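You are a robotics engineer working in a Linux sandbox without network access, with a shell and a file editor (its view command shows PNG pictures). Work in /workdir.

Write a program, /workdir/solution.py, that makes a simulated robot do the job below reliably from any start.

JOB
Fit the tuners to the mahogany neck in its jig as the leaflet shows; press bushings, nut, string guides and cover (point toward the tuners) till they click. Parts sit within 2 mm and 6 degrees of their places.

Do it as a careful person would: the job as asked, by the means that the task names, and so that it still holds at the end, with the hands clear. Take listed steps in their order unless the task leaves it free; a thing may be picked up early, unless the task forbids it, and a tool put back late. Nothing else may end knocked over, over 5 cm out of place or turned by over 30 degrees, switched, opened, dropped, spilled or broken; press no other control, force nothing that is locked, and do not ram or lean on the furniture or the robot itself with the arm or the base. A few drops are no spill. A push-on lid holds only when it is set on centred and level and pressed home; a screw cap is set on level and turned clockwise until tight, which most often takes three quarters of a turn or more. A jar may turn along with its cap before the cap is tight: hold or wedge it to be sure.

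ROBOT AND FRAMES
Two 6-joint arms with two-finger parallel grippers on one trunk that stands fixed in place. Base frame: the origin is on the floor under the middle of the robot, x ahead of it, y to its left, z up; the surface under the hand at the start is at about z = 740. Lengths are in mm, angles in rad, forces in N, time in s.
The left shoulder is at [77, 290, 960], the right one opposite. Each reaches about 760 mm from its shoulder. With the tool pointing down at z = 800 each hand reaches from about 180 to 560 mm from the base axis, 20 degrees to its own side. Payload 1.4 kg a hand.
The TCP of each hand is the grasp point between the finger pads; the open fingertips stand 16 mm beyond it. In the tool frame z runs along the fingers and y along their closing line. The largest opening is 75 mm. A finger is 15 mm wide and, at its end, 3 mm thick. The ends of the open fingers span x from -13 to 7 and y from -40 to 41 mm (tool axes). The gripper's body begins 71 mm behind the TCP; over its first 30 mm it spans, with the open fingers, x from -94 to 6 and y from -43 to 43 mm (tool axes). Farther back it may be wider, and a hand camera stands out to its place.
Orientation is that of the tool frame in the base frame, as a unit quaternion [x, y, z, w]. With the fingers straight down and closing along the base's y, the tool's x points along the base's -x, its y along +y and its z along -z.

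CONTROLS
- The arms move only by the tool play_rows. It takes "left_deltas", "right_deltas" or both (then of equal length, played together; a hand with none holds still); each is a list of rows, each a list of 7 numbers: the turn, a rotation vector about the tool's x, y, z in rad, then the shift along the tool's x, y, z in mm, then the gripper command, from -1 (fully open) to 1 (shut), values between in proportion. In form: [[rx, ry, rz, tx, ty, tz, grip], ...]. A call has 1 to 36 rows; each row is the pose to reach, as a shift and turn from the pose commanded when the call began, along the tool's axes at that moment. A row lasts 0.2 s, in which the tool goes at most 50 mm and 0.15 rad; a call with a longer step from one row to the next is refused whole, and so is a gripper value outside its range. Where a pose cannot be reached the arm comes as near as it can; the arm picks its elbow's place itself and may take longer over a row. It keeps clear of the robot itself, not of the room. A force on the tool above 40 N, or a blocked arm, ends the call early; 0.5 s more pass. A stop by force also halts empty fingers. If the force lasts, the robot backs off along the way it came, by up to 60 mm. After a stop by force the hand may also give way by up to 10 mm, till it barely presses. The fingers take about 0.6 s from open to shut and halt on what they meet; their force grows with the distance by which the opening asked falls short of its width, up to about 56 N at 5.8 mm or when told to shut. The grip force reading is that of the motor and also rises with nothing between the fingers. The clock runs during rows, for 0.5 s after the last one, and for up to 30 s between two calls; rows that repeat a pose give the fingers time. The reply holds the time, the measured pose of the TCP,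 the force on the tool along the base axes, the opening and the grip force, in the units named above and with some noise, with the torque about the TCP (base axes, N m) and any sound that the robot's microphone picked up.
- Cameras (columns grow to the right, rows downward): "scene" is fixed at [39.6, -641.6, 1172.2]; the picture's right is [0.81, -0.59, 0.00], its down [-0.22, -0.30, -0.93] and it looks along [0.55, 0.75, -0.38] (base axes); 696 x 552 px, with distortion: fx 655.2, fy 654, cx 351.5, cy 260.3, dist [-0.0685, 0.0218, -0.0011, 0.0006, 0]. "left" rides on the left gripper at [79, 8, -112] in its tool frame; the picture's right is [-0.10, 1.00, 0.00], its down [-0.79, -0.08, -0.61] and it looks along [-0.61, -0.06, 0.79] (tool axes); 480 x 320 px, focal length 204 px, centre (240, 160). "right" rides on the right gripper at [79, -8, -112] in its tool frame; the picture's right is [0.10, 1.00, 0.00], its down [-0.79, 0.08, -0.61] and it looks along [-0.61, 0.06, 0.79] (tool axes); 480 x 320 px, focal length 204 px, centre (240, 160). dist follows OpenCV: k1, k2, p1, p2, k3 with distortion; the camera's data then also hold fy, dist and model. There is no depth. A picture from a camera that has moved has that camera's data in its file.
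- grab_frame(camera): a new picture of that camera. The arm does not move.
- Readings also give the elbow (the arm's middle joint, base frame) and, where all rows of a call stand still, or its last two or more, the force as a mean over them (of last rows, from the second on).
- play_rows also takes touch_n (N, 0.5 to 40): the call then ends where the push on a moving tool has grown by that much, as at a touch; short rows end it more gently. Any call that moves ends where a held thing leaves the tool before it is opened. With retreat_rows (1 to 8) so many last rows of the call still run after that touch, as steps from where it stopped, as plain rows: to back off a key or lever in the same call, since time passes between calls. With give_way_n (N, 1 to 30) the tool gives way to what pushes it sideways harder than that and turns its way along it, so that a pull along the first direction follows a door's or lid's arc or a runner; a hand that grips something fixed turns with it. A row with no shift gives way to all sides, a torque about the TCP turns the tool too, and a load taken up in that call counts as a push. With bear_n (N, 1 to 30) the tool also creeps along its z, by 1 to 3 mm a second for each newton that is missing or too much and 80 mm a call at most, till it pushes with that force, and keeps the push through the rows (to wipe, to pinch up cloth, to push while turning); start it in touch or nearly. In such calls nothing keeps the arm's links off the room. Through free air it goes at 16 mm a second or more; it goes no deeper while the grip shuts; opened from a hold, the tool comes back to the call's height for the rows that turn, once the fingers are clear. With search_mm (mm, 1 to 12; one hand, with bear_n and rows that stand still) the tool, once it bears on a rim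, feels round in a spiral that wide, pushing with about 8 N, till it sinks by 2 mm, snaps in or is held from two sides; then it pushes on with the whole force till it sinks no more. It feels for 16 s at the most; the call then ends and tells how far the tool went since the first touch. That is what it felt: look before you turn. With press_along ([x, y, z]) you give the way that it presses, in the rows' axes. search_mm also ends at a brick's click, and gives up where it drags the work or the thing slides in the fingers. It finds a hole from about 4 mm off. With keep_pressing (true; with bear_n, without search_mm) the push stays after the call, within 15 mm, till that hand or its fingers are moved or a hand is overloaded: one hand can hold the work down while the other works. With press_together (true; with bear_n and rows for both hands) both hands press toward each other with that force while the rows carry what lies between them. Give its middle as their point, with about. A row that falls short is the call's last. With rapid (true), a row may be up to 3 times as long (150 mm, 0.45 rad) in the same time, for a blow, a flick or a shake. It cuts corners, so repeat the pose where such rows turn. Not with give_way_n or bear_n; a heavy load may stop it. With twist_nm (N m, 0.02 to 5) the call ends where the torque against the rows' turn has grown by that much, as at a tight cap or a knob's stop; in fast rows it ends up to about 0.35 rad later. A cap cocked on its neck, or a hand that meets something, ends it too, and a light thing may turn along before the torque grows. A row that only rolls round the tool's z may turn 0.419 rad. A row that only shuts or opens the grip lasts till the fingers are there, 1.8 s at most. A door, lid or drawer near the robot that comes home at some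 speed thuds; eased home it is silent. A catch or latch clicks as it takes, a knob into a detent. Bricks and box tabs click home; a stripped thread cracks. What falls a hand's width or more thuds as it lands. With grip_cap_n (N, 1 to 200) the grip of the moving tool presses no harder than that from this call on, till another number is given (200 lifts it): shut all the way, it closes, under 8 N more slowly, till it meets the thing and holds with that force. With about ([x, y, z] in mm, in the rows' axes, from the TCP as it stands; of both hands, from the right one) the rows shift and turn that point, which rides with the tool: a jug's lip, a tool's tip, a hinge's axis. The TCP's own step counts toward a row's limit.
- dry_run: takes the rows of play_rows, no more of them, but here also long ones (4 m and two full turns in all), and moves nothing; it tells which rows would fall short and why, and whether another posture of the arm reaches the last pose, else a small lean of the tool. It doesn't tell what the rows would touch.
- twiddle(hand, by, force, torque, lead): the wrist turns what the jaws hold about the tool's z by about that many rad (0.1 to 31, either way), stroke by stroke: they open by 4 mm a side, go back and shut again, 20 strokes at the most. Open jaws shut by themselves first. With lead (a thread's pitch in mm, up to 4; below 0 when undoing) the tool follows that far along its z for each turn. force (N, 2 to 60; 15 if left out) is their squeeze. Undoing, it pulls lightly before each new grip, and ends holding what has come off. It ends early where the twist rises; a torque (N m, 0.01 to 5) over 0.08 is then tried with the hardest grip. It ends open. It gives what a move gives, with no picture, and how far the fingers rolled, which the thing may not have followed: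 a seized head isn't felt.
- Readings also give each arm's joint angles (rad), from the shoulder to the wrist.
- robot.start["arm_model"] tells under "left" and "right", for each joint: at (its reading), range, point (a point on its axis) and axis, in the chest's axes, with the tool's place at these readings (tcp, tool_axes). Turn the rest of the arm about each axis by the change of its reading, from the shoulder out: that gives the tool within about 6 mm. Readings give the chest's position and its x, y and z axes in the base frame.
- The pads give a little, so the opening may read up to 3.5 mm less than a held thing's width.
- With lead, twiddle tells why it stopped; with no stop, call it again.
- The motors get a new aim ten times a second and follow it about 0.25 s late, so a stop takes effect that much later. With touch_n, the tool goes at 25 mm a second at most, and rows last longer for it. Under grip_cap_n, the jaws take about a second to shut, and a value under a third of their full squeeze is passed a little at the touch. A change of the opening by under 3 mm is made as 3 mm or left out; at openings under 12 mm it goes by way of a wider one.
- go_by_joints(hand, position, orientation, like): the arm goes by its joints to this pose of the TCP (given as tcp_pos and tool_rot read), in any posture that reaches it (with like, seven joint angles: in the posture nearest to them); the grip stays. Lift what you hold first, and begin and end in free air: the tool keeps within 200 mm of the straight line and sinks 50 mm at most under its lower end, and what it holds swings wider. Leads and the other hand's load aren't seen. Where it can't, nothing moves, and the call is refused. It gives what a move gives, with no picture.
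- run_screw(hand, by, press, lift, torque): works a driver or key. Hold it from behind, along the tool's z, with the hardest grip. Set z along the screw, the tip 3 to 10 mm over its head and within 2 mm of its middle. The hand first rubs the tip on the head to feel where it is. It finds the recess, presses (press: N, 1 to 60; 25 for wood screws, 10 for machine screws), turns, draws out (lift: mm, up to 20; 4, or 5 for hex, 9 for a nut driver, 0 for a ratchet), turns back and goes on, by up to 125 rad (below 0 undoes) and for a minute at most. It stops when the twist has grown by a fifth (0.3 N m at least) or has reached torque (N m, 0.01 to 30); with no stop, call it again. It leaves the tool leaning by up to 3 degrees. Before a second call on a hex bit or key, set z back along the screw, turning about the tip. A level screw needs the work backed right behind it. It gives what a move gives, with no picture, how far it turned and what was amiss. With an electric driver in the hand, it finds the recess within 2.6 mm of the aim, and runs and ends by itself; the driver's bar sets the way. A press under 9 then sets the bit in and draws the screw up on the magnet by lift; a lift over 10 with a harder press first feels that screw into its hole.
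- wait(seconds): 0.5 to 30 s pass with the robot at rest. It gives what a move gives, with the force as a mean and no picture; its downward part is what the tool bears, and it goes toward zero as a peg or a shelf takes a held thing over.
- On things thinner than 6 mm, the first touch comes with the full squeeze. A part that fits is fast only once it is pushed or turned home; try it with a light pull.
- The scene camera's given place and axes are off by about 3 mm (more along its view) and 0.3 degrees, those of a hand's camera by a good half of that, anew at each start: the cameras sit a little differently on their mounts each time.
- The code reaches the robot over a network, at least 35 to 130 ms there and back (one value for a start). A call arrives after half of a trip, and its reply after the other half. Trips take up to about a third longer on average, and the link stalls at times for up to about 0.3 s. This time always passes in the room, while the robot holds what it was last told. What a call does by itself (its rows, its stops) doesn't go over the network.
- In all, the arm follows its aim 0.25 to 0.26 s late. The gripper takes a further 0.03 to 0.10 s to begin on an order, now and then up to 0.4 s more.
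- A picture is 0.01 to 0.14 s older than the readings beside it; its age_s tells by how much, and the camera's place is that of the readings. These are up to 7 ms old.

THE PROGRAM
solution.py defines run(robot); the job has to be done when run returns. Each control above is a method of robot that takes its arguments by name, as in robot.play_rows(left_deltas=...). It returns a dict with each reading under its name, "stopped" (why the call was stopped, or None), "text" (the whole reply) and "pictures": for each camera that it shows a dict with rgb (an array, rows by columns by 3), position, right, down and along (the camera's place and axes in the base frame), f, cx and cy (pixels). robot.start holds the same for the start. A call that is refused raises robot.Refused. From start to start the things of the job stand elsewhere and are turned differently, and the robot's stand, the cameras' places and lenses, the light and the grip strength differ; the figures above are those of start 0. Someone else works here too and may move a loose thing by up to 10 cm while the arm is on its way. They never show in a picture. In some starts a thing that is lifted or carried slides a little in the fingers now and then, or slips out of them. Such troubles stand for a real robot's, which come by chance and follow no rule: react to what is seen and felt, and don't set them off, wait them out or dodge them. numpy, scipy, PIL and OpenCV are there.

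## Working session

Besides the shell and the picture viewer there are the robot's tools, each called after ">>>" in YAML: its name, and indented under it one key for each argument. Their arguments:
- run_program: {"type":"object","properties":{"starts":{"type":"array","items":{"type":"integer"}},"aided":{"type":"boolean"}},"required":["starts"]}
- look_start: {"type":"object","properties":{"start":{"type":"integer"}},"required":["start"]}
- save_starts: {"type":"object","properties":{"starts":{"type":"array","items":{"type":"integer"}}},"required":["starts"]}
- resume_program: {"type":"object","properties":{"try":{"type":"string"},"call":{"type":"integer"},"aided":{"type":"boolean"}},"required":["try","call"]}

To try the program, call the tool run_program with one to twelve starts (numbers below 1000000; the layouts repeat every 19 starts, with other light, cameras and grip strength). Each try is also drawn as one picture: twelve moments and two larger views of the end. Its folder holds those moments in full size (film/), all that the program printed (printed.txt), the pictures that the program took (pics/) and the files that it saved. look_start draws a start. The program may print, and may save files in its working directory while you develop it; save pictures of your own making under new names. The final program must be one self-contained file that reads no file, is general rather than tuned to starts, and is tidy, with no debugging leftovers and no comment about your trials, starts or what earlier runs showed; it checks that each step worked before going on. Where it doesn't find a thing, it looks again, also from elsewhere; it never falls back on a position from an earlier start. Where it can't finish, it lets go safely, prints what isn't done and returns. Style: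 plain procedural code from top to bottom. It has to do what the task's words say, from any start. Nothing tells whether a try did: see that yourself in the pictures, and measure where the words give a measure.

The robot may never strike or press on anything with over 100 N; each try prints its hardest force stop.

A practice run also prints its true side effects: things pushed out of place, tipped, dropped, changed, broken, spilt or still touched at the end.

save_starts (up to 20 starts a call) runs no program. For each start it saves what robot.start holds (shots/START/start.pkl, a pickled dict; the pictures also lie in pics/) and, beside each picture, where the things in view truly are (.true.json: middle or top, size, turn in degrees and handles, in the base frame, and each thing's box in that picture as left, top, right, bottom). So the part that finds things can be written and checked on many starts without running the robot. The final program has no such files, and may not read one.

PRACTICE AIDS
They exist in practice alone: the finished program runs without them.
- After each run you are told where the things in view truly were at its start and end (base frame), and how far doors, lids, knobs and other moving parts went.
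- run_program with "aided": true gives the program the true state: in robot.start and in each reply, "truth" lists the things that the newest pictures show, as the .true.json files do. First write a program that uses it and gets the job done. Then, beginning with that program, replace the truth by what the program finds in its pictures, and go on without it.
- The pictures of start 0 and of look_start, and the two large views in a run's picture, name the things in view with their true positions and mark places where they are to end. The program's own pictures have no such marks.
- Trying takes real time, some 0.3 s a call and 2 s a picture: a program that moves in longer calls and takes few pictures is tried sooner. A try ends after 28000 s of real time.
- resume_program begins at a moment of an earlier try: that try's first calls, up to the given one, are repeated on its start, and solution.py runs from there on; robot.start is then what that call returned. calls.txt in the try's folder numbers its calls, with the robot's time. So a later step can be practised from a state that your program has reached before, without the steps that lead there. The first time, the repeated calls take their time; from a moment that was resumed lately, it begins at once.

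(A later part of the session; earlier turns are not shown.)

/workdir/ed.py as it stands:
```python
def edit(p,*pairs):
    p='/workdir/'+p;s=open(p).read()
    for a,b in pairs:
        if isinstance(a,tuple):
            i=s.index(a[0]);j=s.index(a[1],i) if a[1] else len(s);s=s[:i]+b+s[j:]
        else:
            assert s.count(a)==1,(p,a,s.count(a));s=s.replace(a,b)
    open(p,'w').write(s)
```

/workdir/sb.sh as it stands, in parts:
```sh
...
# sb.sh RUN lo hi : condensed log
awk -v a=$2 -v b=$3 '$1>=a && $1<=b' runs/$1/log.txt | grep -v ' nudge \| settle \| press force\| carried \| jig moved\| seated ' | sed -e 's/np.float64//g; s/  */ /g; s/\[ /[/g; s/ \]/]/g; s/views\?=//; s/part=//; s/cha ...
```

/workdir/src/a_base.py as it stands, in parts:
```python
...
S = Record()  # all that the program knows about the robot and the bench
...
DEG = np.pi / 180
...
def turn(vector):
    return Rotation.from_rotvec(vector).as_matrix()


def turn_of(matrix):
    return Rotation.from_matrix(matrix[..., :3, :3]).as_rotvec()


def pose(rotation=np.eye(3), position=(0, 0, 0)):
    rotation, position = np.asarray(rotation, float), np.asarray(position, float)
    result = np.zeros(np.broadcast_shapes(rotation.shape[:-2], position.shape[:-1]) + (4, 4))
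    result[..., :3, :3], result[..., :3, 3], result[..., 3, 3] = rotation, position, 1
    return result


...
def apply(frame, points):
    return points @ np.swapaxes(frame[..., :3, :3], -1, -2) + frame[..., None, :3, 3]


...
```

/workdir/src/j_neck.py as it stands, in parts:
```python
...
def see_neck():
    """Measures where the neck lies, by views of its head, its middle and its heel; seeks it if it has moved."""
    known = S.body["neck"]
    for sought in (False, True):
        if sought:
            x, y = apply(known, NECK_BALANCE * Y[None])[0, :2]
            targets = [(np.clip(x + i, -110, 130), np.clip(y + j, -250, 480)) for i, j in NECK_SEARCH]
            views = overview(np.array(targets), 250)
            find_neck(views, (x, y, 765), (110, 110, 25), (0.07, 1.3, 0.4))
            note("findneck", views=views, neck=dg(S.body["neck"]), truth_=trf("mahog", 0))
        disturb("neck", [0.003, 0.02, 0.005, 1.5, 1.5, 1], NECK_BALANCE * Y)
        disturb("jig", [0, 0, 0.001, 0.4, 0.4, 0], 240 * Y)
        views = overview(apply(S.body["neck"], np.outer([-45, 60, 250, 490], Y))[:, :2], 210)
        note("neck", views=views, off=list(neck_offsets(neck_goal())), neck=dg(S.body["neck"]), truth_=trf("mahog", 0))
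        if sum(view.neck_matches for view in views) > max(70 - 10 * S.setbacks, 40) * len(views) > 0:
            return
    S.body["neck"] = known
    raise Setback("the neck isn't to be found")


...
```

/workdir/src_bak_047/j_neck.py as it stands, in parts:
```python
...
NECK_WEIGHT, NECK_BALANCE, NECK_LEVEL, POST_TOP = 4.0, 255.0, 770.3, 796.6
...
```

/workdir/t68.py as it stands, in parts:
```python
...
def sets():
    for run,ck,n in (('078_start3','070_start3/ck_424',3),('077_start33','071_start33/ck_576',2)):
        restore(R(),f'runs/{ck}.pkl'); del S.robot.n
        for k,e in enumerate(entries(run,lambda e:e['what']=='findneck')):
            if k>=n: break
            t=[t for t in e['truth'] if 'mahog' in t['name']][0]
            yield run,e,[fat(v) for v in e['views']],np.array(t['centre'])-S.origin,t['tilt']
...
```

```bash
cd /workdir && for d in runs/06[4-9]* runs/07*; do if [ -f $d/log.txt ]; then n=$(grep -c ' neckgrip ' $d/log.txt); s=${d##*start}; if [ $n -gt 0 ]; then echo "$d L$((s%19)) $(grep ' neckgrip ' $d/log.txt | sed -e 's/np.float64//g; s/  */ /g' | awk '{$1="";$2="";print}' | cut -c1-50 | tr '\n' ';' | cut -c1-220)"; fi; fi; done; grep -n "def find_neck" -A45 src/f_survey.py
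```

```text
runs/064_start0 L0   choice=[90. 5. 18.] cost=1.24;
runs/064_start1 L1   choice=[90. 5. 6.] cost=0.12;
runs/064_start11 L11   choice=[-90. 10. 30.] cost=3.01;  choice=[90. 5. 12.] cost=0.59;
runs/064_start12 L12   choice=[90. 5. 30.] cost=2.94;  choice=[90. 0. 33.] cost=3.93;  choice=[90. 5. 33.] cost=3.94;  choice=[-90. 10. 36.] cost=4.04;
runs/064_start17 L17   choice=[90. 0. 9.] cost=0.45;
runs/064_start2 L2   choice=[-90. 15. 9.] cost=0.38;
runs/064_start4 L4   choice=[90. 5. 6.] cost=0.13;
runs/064_start5 L5   choice=[ 90. -10. 15.] cost=1.25;
runs/064_start7 L7   choice=[ 90. -10. 9.] cost=0.65;
runs/069_start10 L10   choice=[90. 5. 14.] cost=0.84;  choice=[-90. 5. 0.] cost=0.00;
runs/069_start11 L11   choice=[-90. 10. 24.] cost=6.38;  choice=[-90. 5. 28.] cost=11.98;
runs/069_start12 L12   choice=[-90. 20. 22.] cost=5.29;
runs/069_start13 L13   choice=[90. 0. 20.] cost=2.73;  choice=[90. 5. 10.] cost=0.35;
runs/069_start14 L14   choice=[-90. 20. 28.] cost=12.17;  choice=[90. 5. 14.] cost=0.57;
runs/069_start16 L16   choice=[90. 0. 24.] cost=6.22;
runs/069_start18 L18   choice=[90. 5. 14.] cost=0.82;  choice=[-90. 5. 0.] cost=0.00;  choice=[90. 5. 6.] cost=0.18;  choice=[-90. 5. 0.] cost=0.00;
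runs/069_start4 L4   choice=[90. 5. 6.] cost=0.13;
runs/069_start9 L9   choice=[90. -5. 20.] cost=3.49;
runs/070_start0 L0   choice=[90. 5. 18.] cost=1.24;
runs/070_start12 L12   choice=[-90. 20. 22.] cost=5.66;
runs/070_start14 L14   choice=[-90. 25. 26.] cost=11.96;  choice=[-90. 20. 28.] cost=12.26;
runs/070_start15 L15   choice=[-90. 20. 10.] cost=0.59;
runs/070_start18 L18   choice=[90. 5. 14.] cost=0.82;  choice=[-90. 5. 0.] cost=0.00;  choice=[-90. 5. 0.] cost=0.00;  choice=[-90. 5. 0.] cost=0.00;
runs/070_start2 L2   choice=[-90. 15. 8.] cost=0.37;
runs/070_start3 L3   choice=[90. 5. 10.] cost=0.43;
runs/070_start8 L8   choice=[90. 5. 4.] cost=0.11;
runs/071_start25 L6   choice=[90. 0. 18.] cost=2.49;
runs/071_start27 L8   choice=[90. 5. 4.] cost=0.12;
runs/071_start31 L12   choice=[-90. 20. 22.] cost=5.71;  choice=[90. 5. 12.] cost=0.48;
runs/071_start32 L13   choice=[90. 0. 20.] cost=2.73;  choice=[90. 5. 10.] cost=0.32;
runs/071_start33 L14   choice=[90. 0. 28.] cost=12.12;  choice=[-90. 25. 30.] cost=17.65;  choice=[-90. 30. 30.] cost=17.77;
runs/071_start34 L15   choice=[-90. 20. 10.] cost=0.61;
runs/071_start38 L0   choice=[90. 5. 18.] cost=1.27;
runs/071_start41 L3   choice=[90. 5. 10.] cost=0.44;  choice=[-90. 5. 0.] cost=0.00;
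runs/077_start33 L14   choice=[-90. 30. 28. 0.] cost=16.29;  choice=[90. 15. 26. 0.] cost=10.75;  choice=[-90. 20. 26. 0.] cost=9.10;
79:def find_neck(views, centre, shifts, turns):
80-    """Finds the neck, whose middle is within so much of a centre: many guesses are improved, and ever fewer kept."""
81-    pattern, signs, chance = neck_pattern(), [neck_signs(view) for view in views], np.random.default_rng(S.setbacks)
82-    limits = np.r_[turns, shifts]
83-    guesses = (np.c_[chance.triangular(-1, 0, 1, (16000, 3)), chance.uniform(-1, 1, (16000, 3))] * limits)[:, None]
84-    for blur, kept in zip((9, 8, 7, 6, 5, 4, 4, 3, 3, 2, 2, 2, 1.5, 1.5, 1, 1), np.geomspace(300, 2, 16).astype(int)):
85-        frames = pose(turn(guesses.reshape(-1, 6)[:, :3]), centre + guesses.reshape(-1, 6)[:, 3:]) @ pose(position=-NECK_BALANCE * Y)
86-        places, score = apply(frames, pattern[:, :3]).astype(np.float32), 0
87-        for view, sign in zip(views, signs):
88-            pixels, depth = project(view.camera, places)
89-            facing = np.clip(2 * np.einsum("nij,nj->ni", unit(view.camera[:3, 3] - places), frames[:, :3, 2]) - 0.2, 0, 1) * (depth > 20)
90-            score = score + np.einsum("nij,ij,ni->n", sample(cv2.GaussianBlur(sign, (0, 0), blur), pixels + 20), pattern[:, 3:], facing)
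91-        scores = score.reshape(len(guesses), -1)
92-        best = guesses[np.arange(len(guesses)), scores.argmax(1)][np.argsort(-scores.max(1))[:kept]]
93-        steps = chance.normal(size=(kept, 4000 // kept, 6)) * blur * [0.002, 0.03, 0.003, 0.7, 2, 1]
94-        steps *= chance.uniform(0, 1, steps.shape) ** 2 * (np.arange(4000 // kept) > 0)[:, None]
95-        guesses = np.clip(best[:, None] + 2 * steps, -limits, limits)
96-    expect_body("neck", frames[score.argmax()], np.minimum([0.005, 0.03, 0.006, 1.5, 1.5, 1.5], limits), NECK_BALANCE * Y)
97-
98-
99-def survey():
100-    """Ties both arms to the bench, and finds the neck and the loose parts."""
101-    S.parts, S.cradle, S.neck_known, views = [], None, False, []
102-    forget()
103-    expect_bench()
104-    for hand in ("right", "left"):
105-        views.append(find_nest(hand, hand == "right"))
106-        measure_fingers(hand)
107-        views += [view_of(hand, (x, y, 750), 210) for x, y in SURVEY[hand]]
108-    centre_origin()
109-    views = [view for view in views if view.matches > 40]
110-    find_neck(views, (135, 250, 764), (60, 60, 1), (0.002, 0.005, 0.1))
111-    S.cradle, S.neck_known, S.marks = S.body["neck"], True, np.vstack([bench_marks(), neck_marks()])
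112-    map_ground()
113-    for area in BENCH_AREAS:
114-        S.parts += find_parts(views, area, S.parts)
115-    note("survey", views=views, found=S.parts)
116-
117-
118-def overview(targets, distance, widest=9.0):
119-    """Pictures of these places on the bench, each by the hand that gets there most easily."""
120-    costs = [{hand: viewpoint(hand, np.r_[target, 750.0], distance)[1] + 0.004 * length(target + S.origin[:2] - [200, 300 * SIDE[hand]])
121-              for hand in HANDS} for target in targets]
122-    views = []
123-    for hand in sorted(HANDS, key=lambda each: each != S.active):
124-        for target, cost in zip(targets, costs):
```

```bash
cd /workdir && sed -n 1,70p runs/077_start33/log.txt | sed -e 's/np.float64//g; s/  */ /g' | cut -c1-190; cat t10.py
```

```text
602 neck views=m120/70,m178/117,m175/151,m194/179 off=[147.6 6. -6. ],[141.6 5.9 -5.7],[134.8 5.8 -5.3] neck=[ 0.1 0.1 1.5 148.8 7.7 764.3] truth_=[([685.0, 227.0, 777.0], 0, [764.0, 791.0])
602 neckgrip choice=[-90. 30. 28. 0.] cost=16.29
609 settle miss=[ 7.5 -8.3 -5.8] across=1.50 q3=0.65 swing=-0.13
611 nudge ask=13,36,-37,-29,8,11 got=17,37,-40,-35,12,14 surplus=[ 0.1 0.4 -0.1 -1.1 0.3 -1.3]
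611 settle miss=[-0.2 2.5 -1.5] across=1.50 q3=0.61 swing=-0.10
613 nudge ask=-4,6,-10,11,0,0 got=-5,2,-3,7,0,0 surplus=[-0.1 0.3 -0.3 -0.4 -1.5 -1. ]
613 settle miss=[ 0.7 2.2 -0. ] across=1.50 q3=0.61 swing=-0.16
615 nudge ask=-4,6,-12,9,0,0 got=-2,12,-23,21,0,0 surplus=[-0.1 -0.3 -0.3 1.3 -1.1 0.4]
615 settle miss=[2. 1. 1.8] across=1.50 q3=0.58 swing=-0.25
617 nudge ask=-2,2,-8,0,0,-3 got=-3,-2,5,-4,0,-5 surplus=[-0.3 -0.3 -0.2 2.4 -1.5 1.9]
617 settle miss=[ 1.6 -0.5 1.7] across=1.50 q3=0.59 swing=-0.27
617 shut miss=[ 0.3 -0.1 0.3 -1.6 0.5 -1.7]
621 settle miss=[-7.9 -0.1 -8.7] across=1.50 q3=0.87 swing=-0.16
623 nudge ask=3,0,19,13,1,1 got=2,-9,19,-10,1,0 surplus=[ 0.4 3.5 -0.3 -12.6 -2. -13.8]
623 settle miss=[-6.8 -0. -8.8] across=1.50 q3=0.89 swing=-0.12
624 nudge ask=2,0,22,5,1,4 got=1,-10,23,-18,6,0 surplus=[ 0.4 4.6 -0.2 -17.2 -1.9 -15.7]
624 settle miss=[-6. -0.1 -8.6] across=1.50 q3=0.91 swing=-0.21
648 neck views=m94/25,m136/101,m154/133,m88/10 off=[121.8 6.3 -5.7],[129. 6.3 -5.6],[137.1 6.2 -5.4] neck=[ 0. -0.4 -1.5 122.7 7.9 764.6] truth_=[([682.0, 227.0, 777.0], 0, [764.0, 791.0])]
676 findneck views=m121/15,m223/3,m166/42,m119/42,m184/133,m273/157,m230/153,m217/158 neck=[ -4. -47.5 -2.2 189.8 5.6 783.3] truth_=[([682.0, 227.0, 777.0], 0, [764.0, 791.0])]
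676 neck views= off=[188.8 3.9 13. ],[205.1 3.1 1. ],[223.7 2.2 -12.6] neck=[ -4. -47.5 -2.2 189.8 5.6 783.3] truth_=[([682.0, 227.0, 777.0], 0, [764.0, 791.0])]
676 setback trouble=the neck isn't to be found
689 jig moved=[0. 0. 0. 0.3 0.1 0. ]
712 neck views=m84/14,m94/27,m154/121,m168/147 off=[130.2 5.6 -3. ],[133.7 5.6 -4.4],[137.7 5.6 -6. ] neck=[ -0.3 -0.8 -0.7 131.2 7.3 767.3] truth_=[([682.0, 227.0, 777.0], 0, [764.0, 791.0]
724 seated part=<far tuner [ 22.4 -38.3 759.4] t0 c0.83 e0.50> off=[ 0.1 0.1 0.5 0.1 -0.1 -0.3]
724 seated part=<near tuner [-19.4 -38.4 759.5] t1 c0.85 e0.51> off=[-1.1 -0.9 0.8 0.3 -0.1 -0.2]
724 seated part=<far tuner [ 22.7 2.4 759.3] t1 c0.83 e0.44> off=[ 0.5 -0.1 -2. 0.4 0.6 -0.4]
724 seated part=<near tuner [-20.2 1.7 759.6] t1 c0.85 e0.50> off=[ 0.1 -0.8 0.4 -0.5 0. -0.1]
724 seated part=<far tuner [ 22.2 42. 759.2] t0 c0.80 e0.46> off=[ 0.1 -0.1 1.4 0. 0.2 -0.5]
724 seated part=<near tuner [-19.5 42. 759.4] t1 c0.80 e0.54> off=[-0.6 -0.2 0.4 0.3 0.4 -0.3]
724 neckgrip choice=[90. 15. 26. 0.] cost=10.75
730 settle miss=[ 6. 3.3 -9.7] across=1.50 q3=0.82 swing=-0.04
732 nudge ask=-6,38,-32,-17,-3,-5 got=-5,59,-73,4,-5,-9 surplus=[ 0.1 0. 0.1 -2.1 -0.6 0.6]
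732 settle miss=[-2.5 -0.2 -0.4] across=1.50 q3=0.75 swing=0.20
734 nudge ask=0,0,-3,15,0,3 got=-2,-1,0,7,-3,4 surplus=[ 0.3 0.1 -0. -2.1 -0.9 1.1]
734 settle miss=[-0.6 -0.5 0.4] across=1.50 q3=0.75 swing=0.05
734 settle miss=[-0.6 -0.5 0.4] across=1.50 q3=0.75 swing=0.05
734 shut miss=[-0.2 -0.1 -0. 0.6 0.5 -0.4]
737 settle miss=[-6.2 0.8 -9.2] across=1.50 q3=1.02 swing=-0.29
738 nudge ask=-2,0,28,-9,0,-7 got=-2,-12,36,-37,-2,-5 surplus=[ 0.1 3.3 -0.1 -12.2 -1.7 -12.9]
738 settle miss=[-5.3 0.3 -7.8] across=1.50 q3=1.05 swing=0.07
739 nudge ask=-1,0,22,-3,0,-1 got=0,-7,16,-15,0,-2 surplus=[ -0.1 4.1 -0.1 -16.2 -1.8 -12.9]
739 settle miss=[-5.1 0.1 -7.7] across=1.50 q3=1.07 swing=0.10
765 neck views=m94/24,m121/78,m136/95,m79/9 off=[130.6 6.2 -3.7],[119.9 5.9 -4.9],[107.7 5.6 -6.2] neck=[ -0.2 -1.2 2.5 131.6 7.7 766.6] truth_=[([679.0, 227.0, 777.0], 0, [764.0, 791.0])]
792 findneck views=m119/12,m263/10,m173/40,m113/36,m143/90,m229/98,m174/99,m173/114 neck=[ -0. 1.3 1.6 142.3 7.6 764.6] truth_=[([679.0, 227.0, 777.0], 0, [764.0, 791.0])]
816 neck views=m159/95,m183/147,m199/177,m143/89 off=[141.5 6.2 -5.8],[135.4 6.1 -5.7],[128.4 6. -5.6] neck=[ 0. 0.1 1.5 142.4 7.8 764.5] truth_=[([679.0, 227.0, 777.0], 0, [764.0, 791.0])]
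816 neckgrip choice=[-90. 20. 26. 0.] cost=9.10
826 settle miss=[ 8.6 -4.1 -7. ] across=1.50 q3=0.71 swing=-0.11
828 nudge ask=7,34,-30,-31,4,4 got=9,38,-33,-48,7,2 surplus=[-0.1 0.6 0.1 -2.6 3.9 -1.5]
828 settle miss=[-2.6 1. -1. ] across=1.50 q3=0.67 swing=0.03
830 nudge ask=0,0,-1,14,4,2 got=0,0,0,20,1,0 surplus=[-0.2 0.2 0.3 -1. 4.2 -0.3]
830 settle miss=[0.9 0.4 1.3] across=1.50 q3=0.67 swing=0.06
830 settle miss=[0.9 0.4 1.3] across=1.50 q3=0.67 swing=0.06
830 shut miss=[ 0.2 -0.2 -0.1 -0.9 -0.4 -1.3]
833 carried views=m130/73 off=[141.9 6.2 -5.9],[134.6 6.1 -5.9],[126.3 5.9 -5.9] roll=-0.48
836 carried views=m131/74 off=[143. 6. -4.6],[135.1 5.9 -4.9],[126. 5.7 -5.2] roll=-0.66
839 carried views=m157/86 off=[130.4 7.1 11.2],[121.9 6.9 11.6],[112.2 6.7 12. ] roll=2.62
842 carried views=m170/83 off=[119.1 3.6 59. ],[121.5 3.6 57.4],[124.3 3.6 55.6] roll=-1.47
844 carried views=m166/85 off=[-2.2 2. 39.2],[-3.6 2. 38.8],[-5.3 2. 38.3] roll=0.83
848 carried views=m161/80,m331/136 off=[-2.5 2.1 39. ],[-3.7 2.1 38.6],[-4.9 2.1 38.2] roll=1.06
849 nudge ask=5,21,6,-38,3,0 got=7,10,8,-35,7,0 surplus=[-0.3 0. -0.1 0.4 -0.7 -1.1]
851 carried views=m144/76,m343/138 off=[ 0.2 -0.2 34.5],[-0. -0.2 34.7],[-0.3 -0.2 35. ] roll=0.05
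852 nudge ask=0,9,4,-12,0,0 got=0,11,0,-11,0,2 surplus=[-0.3 0.1 -0. -1.1 -0.5 -2.3]
854 carried views=m145/77,m358/151 off=[ 0.9 -0.4 31. ],[ 1. -0.4 30.9],[ 1.2 -0.4 30.9] roll=0.04
855 nudge ask=0,23,11,-29,1,0 got=0,22,9,-26,0,-2 surplus=[ 0.1 -0.1 0. -0.4 -1.1 -0.1]
857 carried views=m142/79,m330/165 off=[ 0.3 -0.2 19.9],[ 0.3 -0.2 20.1],[ 0.2 -0.2 20.3] roll=0.36
858 nudge ask=0,18,11,-29,0,0 got=0,21,5,-26,0,0 surplus=[-0.1 0. -0.1 -1.5 -0.7 -0.4]
860 carried views=m132/73,m311/156 off=[ 1.3 -0.3 11.4],[ 1.2 -0.3 11.6],[ 1.1 -0.3 11.9] roll=0.13
861 nudge ask=0,16,10,-24,0,0 got=0,12,14,-28,0,0 surplus=[-0. 0.3 -0. -0.8 -1.2 -0.8]
863 carried views=m130/75,m301/163 off=[0.1 0. 4.3],[0.2 0. 4.1],[0.4 0. 3.9] roll=0.06
864 nudge ask=0,13,0,-10,0,0 got=-2,11,-1,-7,2,-2 surplus=[-0.2 0.3 -0. -0.7 -2.2 -2. ]
# t10.py RUN name lo hi : moves of things, by the truth
import sys;from lib import *
run=sys.argv[1];name=sys.argv[2];lo=int(sys.argv[3]) if len(sys.argv)>3 else 0;hi=int(sys.argv[4]) if len(sys.argv)>4 else 1e9
seen=set()
for e in entries(run,lambda e:lo<=e['call']<=hi):
    r=[(*map(int,t['centre']),int(t.get('yaw') or 0) if len(sys.argv)>5 else '',t.get('tilt')) for t in e.get('truth') or [] if name in t['name']]
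    new=[x for x in r if x not in seen];seen|=set(r)
    if new: print(e['call'],e['what'],*['(%s)'%' '.join(str(a) for a in x if a!='') for x in new],end='; ')
print()
```

```bash
cd /workdir && for r in 069_start11 070_start14 071_start33 069_start14; do echo == $r; n=$(grep -m1 ' neckgrip ' runs/$r/log.txt | cut -d' ' -f1); awk -v a=$n '$1>=a && $1<=a+150' runs/$r/log.txt | grep -v ' nudge \| seated \| jig ' | sed -e 's/np.float64//g; s/  */ /g; s/views=//' | cut -c1-170 | awk '/neckgrip/{c=0} {c++} c<=13 || /setback|lost/' | head -34; done
```

```text
== 069_start11
914 neck m211/139,m238/186,m181/158,m194/89 off=[110.3 7.8 -6.1],[119.4 7.7 -6.2],[129.8 7.6 -6.4] neck=[ -0. 0.2 -1.5 114.1 10.3 764.2] truth_=[([663.0, 280.0, 777.0], 0
914 neckgrip choice=[-90. 10. 24.] cost=6.38
925 settle miss=[ 7.8 -3.6 -10.3] across=1.50 q3=0.75 swing=-0.28
927 settle miss=[-4.9 0.6 -3.8] across=1.50 q3=0.70 swing=-0.06
929 settle miss=[-2.6 1.2 -1.2] across=1.50 q3=0.70 swing=0.08
931 settle miss=[1.4 0.3 2.6] across=1.50 q3=0.68 swing=-0.00
933 settle miss=[1.4 0. 2.5] across=1.50 q3=0.68 swing=-0.04
935 shut miss=[ 0.4 -0.4 -0. 1.5 -0. -1.1] width=46.00
936 carried m128/70 off=[110.9 8. -4.7],[119.5 7.9 -5.5],[129.4 7.9 -6.4] roll=-0.36
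939 carried m127/70 off=[110.5 7.9 -2.9],[118.5 7.8 -4.1],[127.7 7.8 -5.4] roll=-0.16
940 >> play_rows stopped in row 6 (left hand): the held thing left the tool; the commanded pose is now the measured one
941 lost width=0.00 at=[132.8 264.8 849.7]
941 setback trouble=the neck isn't in the fingers as it should be
978 neck m145/23,m112/38,m132/80,m112/84 off=[115.9 7. -3.6],[122.9 7. -4.7],[130.9 6.9 -5.9] neck=[ -0.2 -1.3 -1. 119.8 10.2 766.7] truth_=[([678.0, 279.0, 777.0], 0, [7
1043 neckgrip choice=[-90. 5. 28.] cost=11.98
1051 settle miss=[ 9.8 -0.3 -3.9] across=1.50 q3=0.78 swing=-0.14
1053 settle miss=[ 0.7 -0. -2.6] across=1.50 q3=0.73 swing=0.28
1055 settle miss=[0.4 0.1 1.4] across=1.50 q3=0.72 swing=0.00
1055 settle miss=[0.4 0.1 1.4] across=1.50 q3=0.72 swing=0.00
1057 shut miss=[-0. -1.1 0.2 2. -0.2 -0.1] width=45.20
1058 carried m94/58 off=[118.9 8.4 -4.7],[134.8 8.1 -5.1],[152.8 7.7 -5.6] roll=0.84
1061 carried m96/60 off=[119.8 9.3 -4.5],[135.1 9. -4.5],[152.6 8.7 -4.5] roll=0.59
1064 carried m130/69 off=[110.2 9.3 17.5],[124.6 9.1 17. ],[141.1 8.7 16.4] roll=3.24
== 070_start14
590 neck m105/59,m163/100,m171/151,m190/176 off=[148.7 6.1 -6.1],[142.2 6. -5.9],[134.7 5.9 -5.6] neck=[ 0.1 0.1 1.5 148.8 7.9 764.2] truth_=[([685.0, 228.0, 777.0], 0, [
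590 neckgrip choice=[-90. 25. 26.] cost=11.96
597 settle miss=[10. -3.3 -6.2] across=1.50 q3=0.62 swing=0.08
599 settle miss=[-1.9 -1.6 2.6] across=1.50 q3=0.54 swing=-0.27
601 settle miss=[1.5 0.8 4.5] across=1.50 q3=0.53 swing=-0.08
603 settle miss=[2. 0.4 5. ] across=1.50 q3=0.51 swing=-0.43
605 settle miss=[-1.9 0.4 -3.1] across=1.50 q3=0.46 swing=-0.31
607 shut miss=[ 0.2 -0.9 0.2 1.5 -0.2 3. ] width=45.80
608 carried m146/81 off=[148.6 6.6 -5.6],[141.6 6.5 -5.4],[133.6 6.4 -5.2] roll=0.52
611 carried m158/88 off=[146.9 6.8 -3.6],[138.5 6.7 -3.8],[129. 6.5 -4. ] roll=1.12
614 carried m166/88 off=[137.2 8. 5.3],[128.7 7.8 5.1],[119.1 7.7 5. ] roll=3.11
615 >> play_rows stopped in row 6 (left hand): the arm was blocked; the commanded pose is now the measured one
616 setback trouble=the neck met something on its way
617 carried m163/87 off=[105. 6.7 26.3],[104.8 6.7 26.1],[104.6 6.7 25.9] roll=4.02
688 neckgrip choice=[-90. 20. 28.] cost=12.26
695 settle miss=[ 7.2 -2.9 -7.6] across=1.50 q3=0.69 swing=0.03
697 settle miss=[ 1.4 -0.7 0.2] across=1.50 q3=0.66 swing=0.19
699 settle miss=[-0.1 -0. -0.6] across=1.50 q3=0.66 swing=-0.20
699 settle miss=[-0.1 -0. -0.6] across=1.50 q3=0.66 swing=-0.20
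701 shut miss=[-0.2 -0.8 0.1 0.6 0. 0.5] width=45.40
702 carried m124/69 off=[156. 6. -6.],[144.4 5.7 -5.8],[131.2 5.4 -5.6] roll=0.34
705 carried m124/70 off=[156.5 5.9 -4.9],[144.8 5.7 -4.9],[131.4 5.4 -4.8] roll=0.31
708 carried m156/80 off=[147.2 7.2 13.9],[134.9 6.9 14.5],[120.8 6.5 15.1] roll=2.66
710 carried m156/81 off=[120.5 5.1 46.1],[122.1 5.1 46.4],[124. 5.1 46.7] roll=0.11
712 carried m151/82 off=[ 3.6 0.1 44.4],[ 1.9 0.1 43.9],[ 0. 0.1 43.4] roll=-0.48
716 carried m149/78,m342/119 off=[ 2.8 -0.6 43.5],[ 1.1 -0.6 43.3],[-0.8 -0.6 43. ] roll=-0.24
719 carried m147/79,m352/139 off=[ 2.9 -0.6 36.1],[ 2.1 -0.6 36. ],[ 1.1 -0.6 35.7] roll=-0.56
== 071_start33
602 neck m122/71,m179/126,m179/153,m189/174 off=[147.6 5.9 -6. ],[141.6 5.8 -5.7],[134.8 5.7 -5.3] neck=[ 0.1 0.1 1.5 148.9 7.7 764.3] truth_=[([685.0, 227.0, 777.0], 0, 
602 neckgrip choice=[90. 0. 28.] cost=12.12
608 settle miss=[ 4.1 -1. -11.9] across=1.50 q3=0.72 swing=-0.09
610 settle miss=[ 1.5 -0. 1.1] across=1.50 q3=0.69 swing=0.08
612 settle miss=[-2. -0. -1.] across=1.50 q3=0.69 swing=-0.12
614 settle miss=[-1.7 -0.3 -0.6] across=1.50 q3=0.70 swing=0.12
616 settle miss=[ 1.1 -0.2 0.5] across=1.50 q3=0.69 swing=0.30
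618 shut miss=[-0.4 -0.7 -0.3 1.2 0.1 1.7] width=45.80
619 carried m80/56 off=[147.3 6.4 -6.2],[140.7 6.4 -6. ],[133.3 6.2 -5.8] roll=0.49
622 carried m86/62 off=[148.6 6.4 -5.9],[142. 6.3 -5.1],[134.5 6.1 -4.2] roll=-0.12
624 lost width=0.00 at=[152.3 260.4 849.1]
624 setback trouble=the neck isn't in the fingers as it should be
662 neck m52/3,m85/30,m119/94,m146/127 off=[150.1 4.3 -5.1],[144.5 4.2 -5.3],[138.1 4.1 -5.5] neck=[ -0. -0.4 1.4 151.2 5.9 765.2] truth_=[([700.0, 227.0, 777.0], 0, [764
699 neck m172/165,m190/185 off=[171.8 5.9 -5.3],[156.3 5.3 -5.7],[138.6 4.8 -6.1] neck=[ -0.1 0.4 3.6 172.7 7.4 765. ] truth_=[([700.0, 227.0, 777.0], 0, [764.0, 791.0])]
711 neckgrip choice=[-90. 25. 30.] cost=17.65
718 settle miss=[ 6.4 -5.2 -6.9] across=1.50 q3=0.62 swing=0.20
720 settle miss=[ 0.6 1. -0.1] across=1.50 q3=0.61 swing=0.13
720 settle miss=[ 0.6 1. -0.1] across=1.50 q3=0.61 swing=0.13
722 shut miss=[-0.2 -0.9 0.1 0.8 -1.1 0.8] width=44.90
723 carried m122/70 off=[172.7 7.5 -6.7],[155.7 6.9 -6.3],[136.4 6.2 -6. ] roll=0.70
726 carried m125/72 off=[174.4 6.7 -5.2],[157.1 6.1 -5.2],[137.4 5.4 -5.3] roll=0.31
727 >> play_rows stopped in row 5 (left hand): the held thing left the tool; the commanded pose is now the measured one
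728 lost width=0.00 at=[165.9 260.1 827. ]
728 setback trouble=the neck isn't in the fingers as it should be
752 neck m123/118,m171/169 off=[179.5 7.3 -3.8],[161.6 6.6 -4.9],[141.3 5.9 -6.2] neck=[ -0.2 -1. 4.2 180.7 9.1 766.5] truth_=[([711.0, 228.0, 777.0], 0, [764.0, 791.0])]
== 069_start14
480 neck m127/72,m148/90,m171/147,m190/174 off=[148.6 6.3 -6.2],[142.1 6.2 -6. ],[134.8 6.1 -5.9] neck=[ 0. 0.2 1.5 148.8 8.1 764.1] truth_=[([685.0, 228.0, 777.0], 0, [7
480 neckgrip choice=[-90. 20. 28.] cost=12.17
487 settle miss=[ 7.4 -3.7 -8.8] across=1.50 q3=0.76 swing=-0.35
489 settle miss=[1.6 0.1 0.8] across=1.50 q3=0.70 swing=-0.19
491 settle miss=[ 0. -0. 0.5] across=1.50 q3=0.70 swing=-0.09
491 settle miss=[ 0. -0. 0.5] across=1.50 q3=0.70 swing=-0.09
493 shut miss=[-0. -1.2 0.2 1.7 -0.4 0.5] width=45.20
494 carried m124/69 off=[150.2 7. -6.1],[142.6 6.9 -5.6],[134. 6.8 -5.1] roll=0.85
497 carried m121/68 off=[151.4 7.3 -5.7],[143.3 7.1 -5. ],[134.1 7. -4.3] roll=0.87
500 carried m154/82 off=[140.7 8.2 17.1],[132.2 8.1 17.1],[122.6 7.9 17.1] roll=3.56
502 carried m155/81 off=[117.6 6.3 41.2],[118.8 6.3 41.6],[120.1 6.3 42.1] roll=0.48
504 carried m148/77 off=[ 3.6 0. 48. ],[ 3.7 0. 45.1],[ 3.8 -0. 41.8] roll=-0.84
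508 carried m143/74,m348/112 off=[ 3.7 -0.5 47.6],[ 3.5 -0.5 45. ],[ 3.2 -0.5 42. ] roll=-0.86
511 carried m144/79,m346/126 off=[ 2.6 0. 37.2],[ 3.1 0. 36.1],[ 3.7 0. 34.9] roll=-0.38
```

```bash
cd /workdir && sed -n 40,78p src/f_survey.py; cat t68.py; cat t71.py
```

```text
    raise Setback("the nest wasn't found")


def measure_fingers(hand):
    """Sees the fingers against the bench at three openings."""
    shots = []
    for width in (75, 45, 20):
        set_fingers(hand, width)
        shots.append((snap(hand), S.arm[hand].width))
    fit_fingers(hand, shots)


SURVEY = {"right": [(0, -110), (-130, -150), (-130, -270), (0, -260), (130, -270), (130, -140), (120, 20), (-130, -30)],
          "left": [(130, 130), (130, 300), (110, 460), (0, 480), (-130, 450), (-130, 330), (-130, 210), (-130, 90)]}
BENCH_AREAS = (((TABLE_FRONT, 80), (-90, 540)), ((TABLE_FRONT, 210), (-350, -90)))
NECK_WOODS = (((0.67, -0.05, -0.25), (0.08, 0.1, 0.6)), ((0.37, 0.1, -0.7), (0.06, 0.06, 0.45)))  # tones, and how far they vary


def neck_pattern():
    """Points on and round the neck, and how each counts for mahogany, for rosewood and for a bright spot."""
    rows = [(x, y, HEAD_TOP, 0, 0, -3) for x, y in POSTS]
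    rows += [(0, y, FINGERBOARD_TOP, 0, 0, 3) for y in (187.5, 245.3, 297, 343, 452.5, 481.3, 506.5)]
    for side in (1, -1):
        for gap, sign in ((-12, 0.5), (-4, 1), (4, -0.7), (12, -0.4)):
            rows += [(side * (x + gap), y, HEAD_TOP, sign, 0, 0) for x, y in HEAD_SIDE[1:]]
            rows += [(side * 12, -68 - gap, HEAD_TOP, sign, 0, 0)]
            rows += [(side * (neck_half_width(y) + gap), y, FINGERBOARD_TOP, 0, sign, 0) for y in np.linspace(115, 535, 12)]
            rows += [(side * 12, y, FINGERBOARD_TOP, 0, sign, 0) for y in (NUT_EDGE - gap, NECK_END + gap)]
    return np.array(rows)


def neck_signs(view):
    """Where a picture shows mahogany, rosewood and bright spots, with a blank margin round it."""
    tone = cv2.GaussianBlur(view.tone, (0, 0), 1.2)
    woods = [np.exp(-np.sum(((tone - mean) / spread) ** 2, -1) / 2) - 0.25 for mean, spread in NECK_WOODS]
    spots = np.clip(3 * (tone[..., 2] - cv2.GaussianBlur(tone[..., 2], (0, 0), 6)), -1, 1)
    return np.pad(np.dstack([*woods, spots]) * (view.mask == 0)[..., None], ((20, 20), (20, 20), (0, 0))).astype(np.float32)


from t8h import *
def sets():
    for run,ck,n in (('078_start3','070_start3/ck_424',3),('077_start33','071_start33/ck_576',2)):
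        restore(R(),f'runs/{ck}.pkl'); del S.robot.n
        for k,e in enumerate(entries(run,lambda e:e['what']=='findneck')):
            if k>=n: break
            t=[t for t in e['truth'] if 'mahog' in t['name']][0]
            yield run,e,[fat(v) for v in e['views']],np.array(t['centre'])-S.origin,t['tilt']
if __name__=='__main__':
  for run,e,views,c,tl in sets():
    for S.setbacks in range(3):
        t=time.time();find_neck(views,(104 if '078' in run else 125,263,765),(110,110,25),(0.07,1.2,0.4))
        f=S.body['neck'];print(run,e['call'],'truth',c.round(),tl,'got',apply(f,np.array([[0,236.5,13]]))[0].round(),(turn_of(f)/DEG).round(),round(time.time()-t))
from t8h import *
for d in sorted(glob.glob('runs/071*')+glob.glob('runs/069*')):
    run=d.split('/')[1]
    try: load(run)
    except Exception: continue
    e=next(entries(run,lambda e:e['what']=='survey'));views=[fat(v) for v in e['views']]
    ref=next(entries(run,lambda e:e['what']=='neck'),None)
    find_neck(views,(135,250,764),(60,60,1),(0.002,0.005,0.1))
    f=lambda a:(twist_between(ref['body']['neck'],a)*[0,0,57,1,1,0])[2:5].round(1)
    if ref: print(run[1:3]+run[9:],f(S.body['neck']),f(e['body']['neck']),end='; ')
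```

```bash
cd /workdir && python - <<'E'
from ed import edit
edit('src/f_survey.py',
('''def find_neck(views, centre, shifts, turns):
    """Finds the neck, whose middle is within so much of a centre: many guesses are improved, and ever fewer kept."""
''','''def find_neck(views, centre, shifts, turns, roll=0.0):
    """Finds the neck within so much of a centre and a roll: many guesses are improved, and ever fewer kept."""
'''),
('''        frames = pose(turn(guesses.reshape(-1, 6)[:, :3]), centre + guesses.reshape(-1, 6)[:, 3:]) @ pose(position=-NECK_BALANCE * Y)
''','''        changes = guesses.reshape(-1, 6)
        frames = pose(turn(changes[:, :3] + roll * Y), centre + changes[:, 3:]) @ pose(position=-NECK_BALANCE * Y)
'''))
edit('src/j_neck.py',
('''(110, 110, 25), (0.07, 1.3, 0.4))''','''(110, 110, 25), (0.07, 0.35, 0.4), (0, 0.6, -0.6)[S.neck_searches % 3])
            S.neck_searches += 1'''),
('''> max(70 - 10 * S.setbacks, 40) * len(views) > 0:
            return''','''> max(70 - 10 * S.setbacks, 40) * len(views) > 0:
            S.neck_searches = 0
            return'''))
E
grep -n "setbacks" src/a_base.py; grep -n "def begin" -A22 src/a_base.py; cat > t72.py <<'E'
from t68 import *
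for run,e,views,c,tl in sets():
    for roll in (0,.6,-.6):
        t=time.time();find_neck(views,(104 if '078' in run else 125,263,765),(110,110,25),(0.07,.35,0.4),roll)
        f=S.body['neck'];print(run,e['call'],roll,'truth',c.round(),tl,'got',apply(f,np.array([[0,236.5,13]]))[0].round(),(turn_of(f)/DEG).round(),round(time.time()-t))
E
python t72.py
```

```text
218:    S.done, S.clicks, S.missed_at, S.searches, S.setbacks = 0, 0, None, 0, 0
216:def begin(robot):
217-    S.robot, S.arm, S.active, S.origin = robot, {}, None, np.array([440.0, -70, 0])
218-    S.done, S.clicks, S.missed_at, S.searches, S.setbacks = 0, 0, None, 0, 0
219-    S.shapes, S.neck_known = part_shapes(), False
220-    S.grips = part_grips()
221-    forget()
222-    for hand in HANDS:
223-        side = SIDE[hand]
224-        along, right = np.array([-0.609, -0.061 * side, 0.791]), np.array([-0.0998 * side, 0.995, 0])
225-        mount = pose(turn(turn_of(np.c_[right, np.cross(along, right), along])), [79, 8 * side, -112])
226-        S.arm[hand] = Record(model=robot.start["arm_model"][hand], mount=mount, tool_in_camera=inverse(mount),
227-                             angles=np.array(robot.start[hand + "_joint angles"])[JOINTS], slack=np.zeros(6),
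228-                             load=0.0, grip=-1.0, held=None, mat=None, pictures=0, refused=[])
229-    take_readings(robot.start)
230-    for hand in HANDS:
231-        relax(hand)
078_start3 529 0 truth [ 70. 237. 770.] 38 got [ 91. 225. 753.] [2. 5. 1.] 9
078_start3 529 0.6 truth [ 70. 237. 770.] 38 got [ 85. 225. 757.] [ 1. 14.  1.] 9
078_start3 529 -0.6 truth [ 70. 237. 770.] 38 got [ 68. 231. 759.] [ -2. -50.   0.] 9
078_start3 607 0 truth [ 70. 237. 770.] 38 got [ 90. 224. 753.] [2. 4. 1.] 9
078_start3 607 0.6 truth [ 70. 237. 770.] 38 got [ 67. 237. 770.] [-2. 24. -0.] 9
078_start3 607 -0.6 truth [ 70. 237. 770.] 38 got [ 66. 177. 754.] [  3. -35.   2.] 9
078_start3 685 0 truth [ 70. 237. 770.] 38 got [ 89. 224. 755.] [2. 6. 1.] 9
078_start3 685 0.6 truth [ 70. 237. 770.] 38 got [ 81. 224. 760.] [-2. 14. -2.] 9
078_start3 685 -0.6 truth [ 70. 237. 770.] 38 got [ 58. 146. 764.] [ -2. -37.   0.] 9
077_start33 676 0 truth [133. 246. 777.] 0 got [142. 244. 775.] [  1. -18.   0.] 9
077_start33 676 0.6 truth [133. 246. 777.] 0 got [143. 243. 767.] [-1. 14. -0.] 8
077_start33 676 -0.6 truth [133. 246. 777.] 0 got [175. 259. 790.] [  4. -54.   5.] 8
077_start33 792 0 truth [130. 246. 777.] 0 got [138. 244. 777.] [-0. -4.  1.] 8
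077_start33 792 0.6 truth [130. 246. 777.] 0 got [185. 239. 752.] [  3.  14. -14.] 8
077_start33 792 -0.6 truth [130. 246. 777.] 0 got [183. 244. 785.] [ -3. -54.  -1.] 8
```

```bash
cd /workdir && cat > t73.py <<'E'
import re,glob
rows=[]
for f in sorted(glob.glob('runs/06[49]*/log.txt')+glob.glob('runs/07*/log.txt')):
    for l in open(f):
        if re.match(r'\d+ neck ',l):
            m=[int(a) for a in re.findall(r'm\d+/(\d+)',l)]
            if m and (min(m)<60 or len(m)<4): rows.append((min(m),f.split('/')[1],l.split()[0],m))
for r in sorted(rows): print(*r)
E
python t73.py | head -60; sed -n '/^def overview/,/^def /p' src/f_survey.py
```

```text
0 064_start12 1737 [1, 0, 3, 9]
0 064_start12 1834 [0, 0, 1, 0]
0 064_start12 1877 [0, 0, 1]
0 064_start12 1908 [0, 0, 3, 0]
0 064_start12 1950 [0, 0, 0]
0 064_start12 1981 [0, 0, 2, 0]
0 064_start12 2022 [0, 0, 0]
0 064_start12 2053 [0, 0, 3, 0]
0 064_start12 2096 [0, 0, 0]
0 064_start12 2127 [0, 0, 3, 0]
0 064_start12 2169 [0, 0, 0]
0 064_start12 2200 [0, 0, 1, 0]
0 064_start12 2242 [0, 0, 0]
0 064_start12 2273 [0, 0, 3, 0]
0 064_start12 2316 [0, 0, 0]
0 069_start12 2309 [0, 2, 6, 8]
0 069_start12 2707 [2, 0, 2, 0]
0 070_start3 1022 [0, 2, 4, 7]
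0 070_start3 1055 [0, 0, 6, 8]
0 070_start3 1134 [0, 0, 4, 6]
0 070_start3 1213 [0, 1, 5, 9]
0 070_start3 1260 [0, 1, 4, 7]
0 070_start3 1338 [0, 2, 2, 6]
0 070_start3 1416 [0, 2, 3, 6]
0 070_start3 1448 [0, 1, 3, 7]
0 070_start3 550 [1, 0, 3, 3]
0 070_start3 631 [0, 2, 3, 6]
0 070_start3 710 [1, 0, 4, 6]
0 070_start3 741 [0, 2, 6, 6]
0 070_start3 788 [0, 2, 4, 7]
0 070_start3 820 [0, 1, 3, 8]
0 070_start3 898 [0, 1, 7, 9]
0 070_start3 944 [0, 1, 1, 6]
0 070_start3 976 [0, 1, 2, 7]
0 078_start3 1018 [0, 1, 4, 34]
0 078_start3 1049 [0, 3, 6, 2]
0 078_start3 1095 [0, 1, 26, 1]
0 078_start3 1127 [0, 0, 1, 5]
0 078_start3 1173 [0, 1, 3, 33]
0 078_start3 1253 [0, 1, 8, 26]
0 078_start3 1284 [0, 2, 9, 3]
0 078_start3 1330 [0, 0, 21, 35]
0 078_start3 1361 [0, 3, 3, 4]
0 078_start3 1407 [0, 1, 2, 32]
0 078_start3 1485 [0, 0, 20, 35]
0 078_start3 549 [1, 0, 18, 38]
0 078_start3 628 [0, 0, 23, 38]
0 078_start3 705 [0, 2, 29, 0]
0 078_start3 782 [1, 0, 12, 27]
0 078_start3 815 [0, 1, 6, 3]
0 078_start3 861 [0, 0, 18, 36]
0 078_start3 893 [0, 2, 8, 3]
0 078_start3 940 [0, 1, 4, 34]
1 064_start12 1637 [1, 4]
1 069_start12 2183 [2, 1, 12, 3]
1 069_start12 2579 [4, 3, 1, 5]
1 069_start12 2627 [1, 7, 5, 8]
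1 069_start12 2658 [5, 1, 9, 6]
1 070_start3 1103 [1, 2, 3, 7]
1 070_start3 1182 [1, 2, 4, 4]
def overview(targets, distance, widest=9.0):
    """Pictures of these places on the bench, each by the hand that gets there most easily."""
    costs = [{hand: viewpoint(hand, np.r_[target, 750.0], distance)[1] + 0.004 * length(target + S.origin[:2] - [200, 300 * SIDE[hand]])
              for hand in HANDS} for target in targets]
    views = []
    for hand in sorted(HANDS, key=lambda each: each != S.active):
        for target, cost in zip(targets, costs):
            tool = viewpoint(hand, np.r_[target, 750.0], distance)[0]
            if hand == min(cost, key=cost.get) and cost[hand] < np.inf and can_reach(hand, [tool]):
                travel(hand, tool, np.inf)
                views.append(look(hand, widest))
    return views


def views_behind(views, area, count):
```

```bash
cd /workdir && python t73.py | awk '$1>=5' | grep -v '078_\|070_start3 \|064_start12' | cut -c1-60 | tr '\n' ';' | cut -c1-5000
```

```text
5 069_start12 2072 [5, 18, 9, 27];5 070_start18 726 [23, 5, 26, 29];6 069_start12 1987 [6, 10, 16, 33];6 069_start12 2388 [7, 6, 10, 7];9 077_start33 765 [24, 78, 95, 9];10 071_start33 909 [10, 10];10 077_start33 648 [25, 101, 133, 10];12 071_start33 1263 [36, 12];14 077_start33 712 [14, 27, 121, 147];15 071_start33 931 [35, 15];16 071_start33 1130 [16];16 071_start33 868 [41, 16];17 071_start33 985 [35, 17];18 071_start33 1045 [37, 18];18 071_start33 1100 [37, 18];18 071_start33 1151 [37, 18];18 071_start33 1320 [33, 18];19 071_start33 1210 [36, 19];20 071_start33 1079 [20];20 071_start33 1381 [32, 20];22 071_start33 808 [38, 22];23 069_start11 978 [23, 38, 80, 84];24 069_start4 1999 [24, 154, 130, 81];30 071_start27 2238 [30, 131, 110, 68];32 064_start1 1724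 [60, 32, 162, 142];32 064_start4 536 [141, 32, 185, 118];36 069_start4 547 [148, 36, 194, 127];36 071_start41 1824 [36, 153, 151, 92];37 069_start18 2255 [88, 37, 148, 149];40 069_start10 1772 [40, 146, 149, 101];40 069_start11 2384 [53, 176, 164, 40];41 071_start32 1921 [41, 160, 145, 70];42 069_start18 2190 [42, 161, 149, 86];43 071_start31 1955 [43, 170, 172, 72];44 069_start14 2531 [48, 44, 157, 145];46 071_start27 510 [138, 46, 184, 93];47 069_start14 2485 [47, 50, 168, 149];47 069_start18 2211 [94, 47, 162, 153];48 069_start18 681 [104, 48, 136, 96];48 070_start14 677 [48, 54, 147, 167];49 064_start1 574 [96, 49, 203, 135];50 069_start14 2464 [51, 160, 149, 50];52 064_start0 1630 [52, 165, 135, 80];52 069_start10 720 [154, 52, 178, 133];55 069_start10 689 [147, 55, 201, 138];56 069_start10 769 [157, 56, 190, 135];57 070_start8 491 [154, 57, 202, 128];59 070_start14 590 [59, 100, 151, 176];59 070_start18 577 [117, 59, 142, 103];118 071_start33 752 [118, 169];165 071_start33 699 [165, 185];
```

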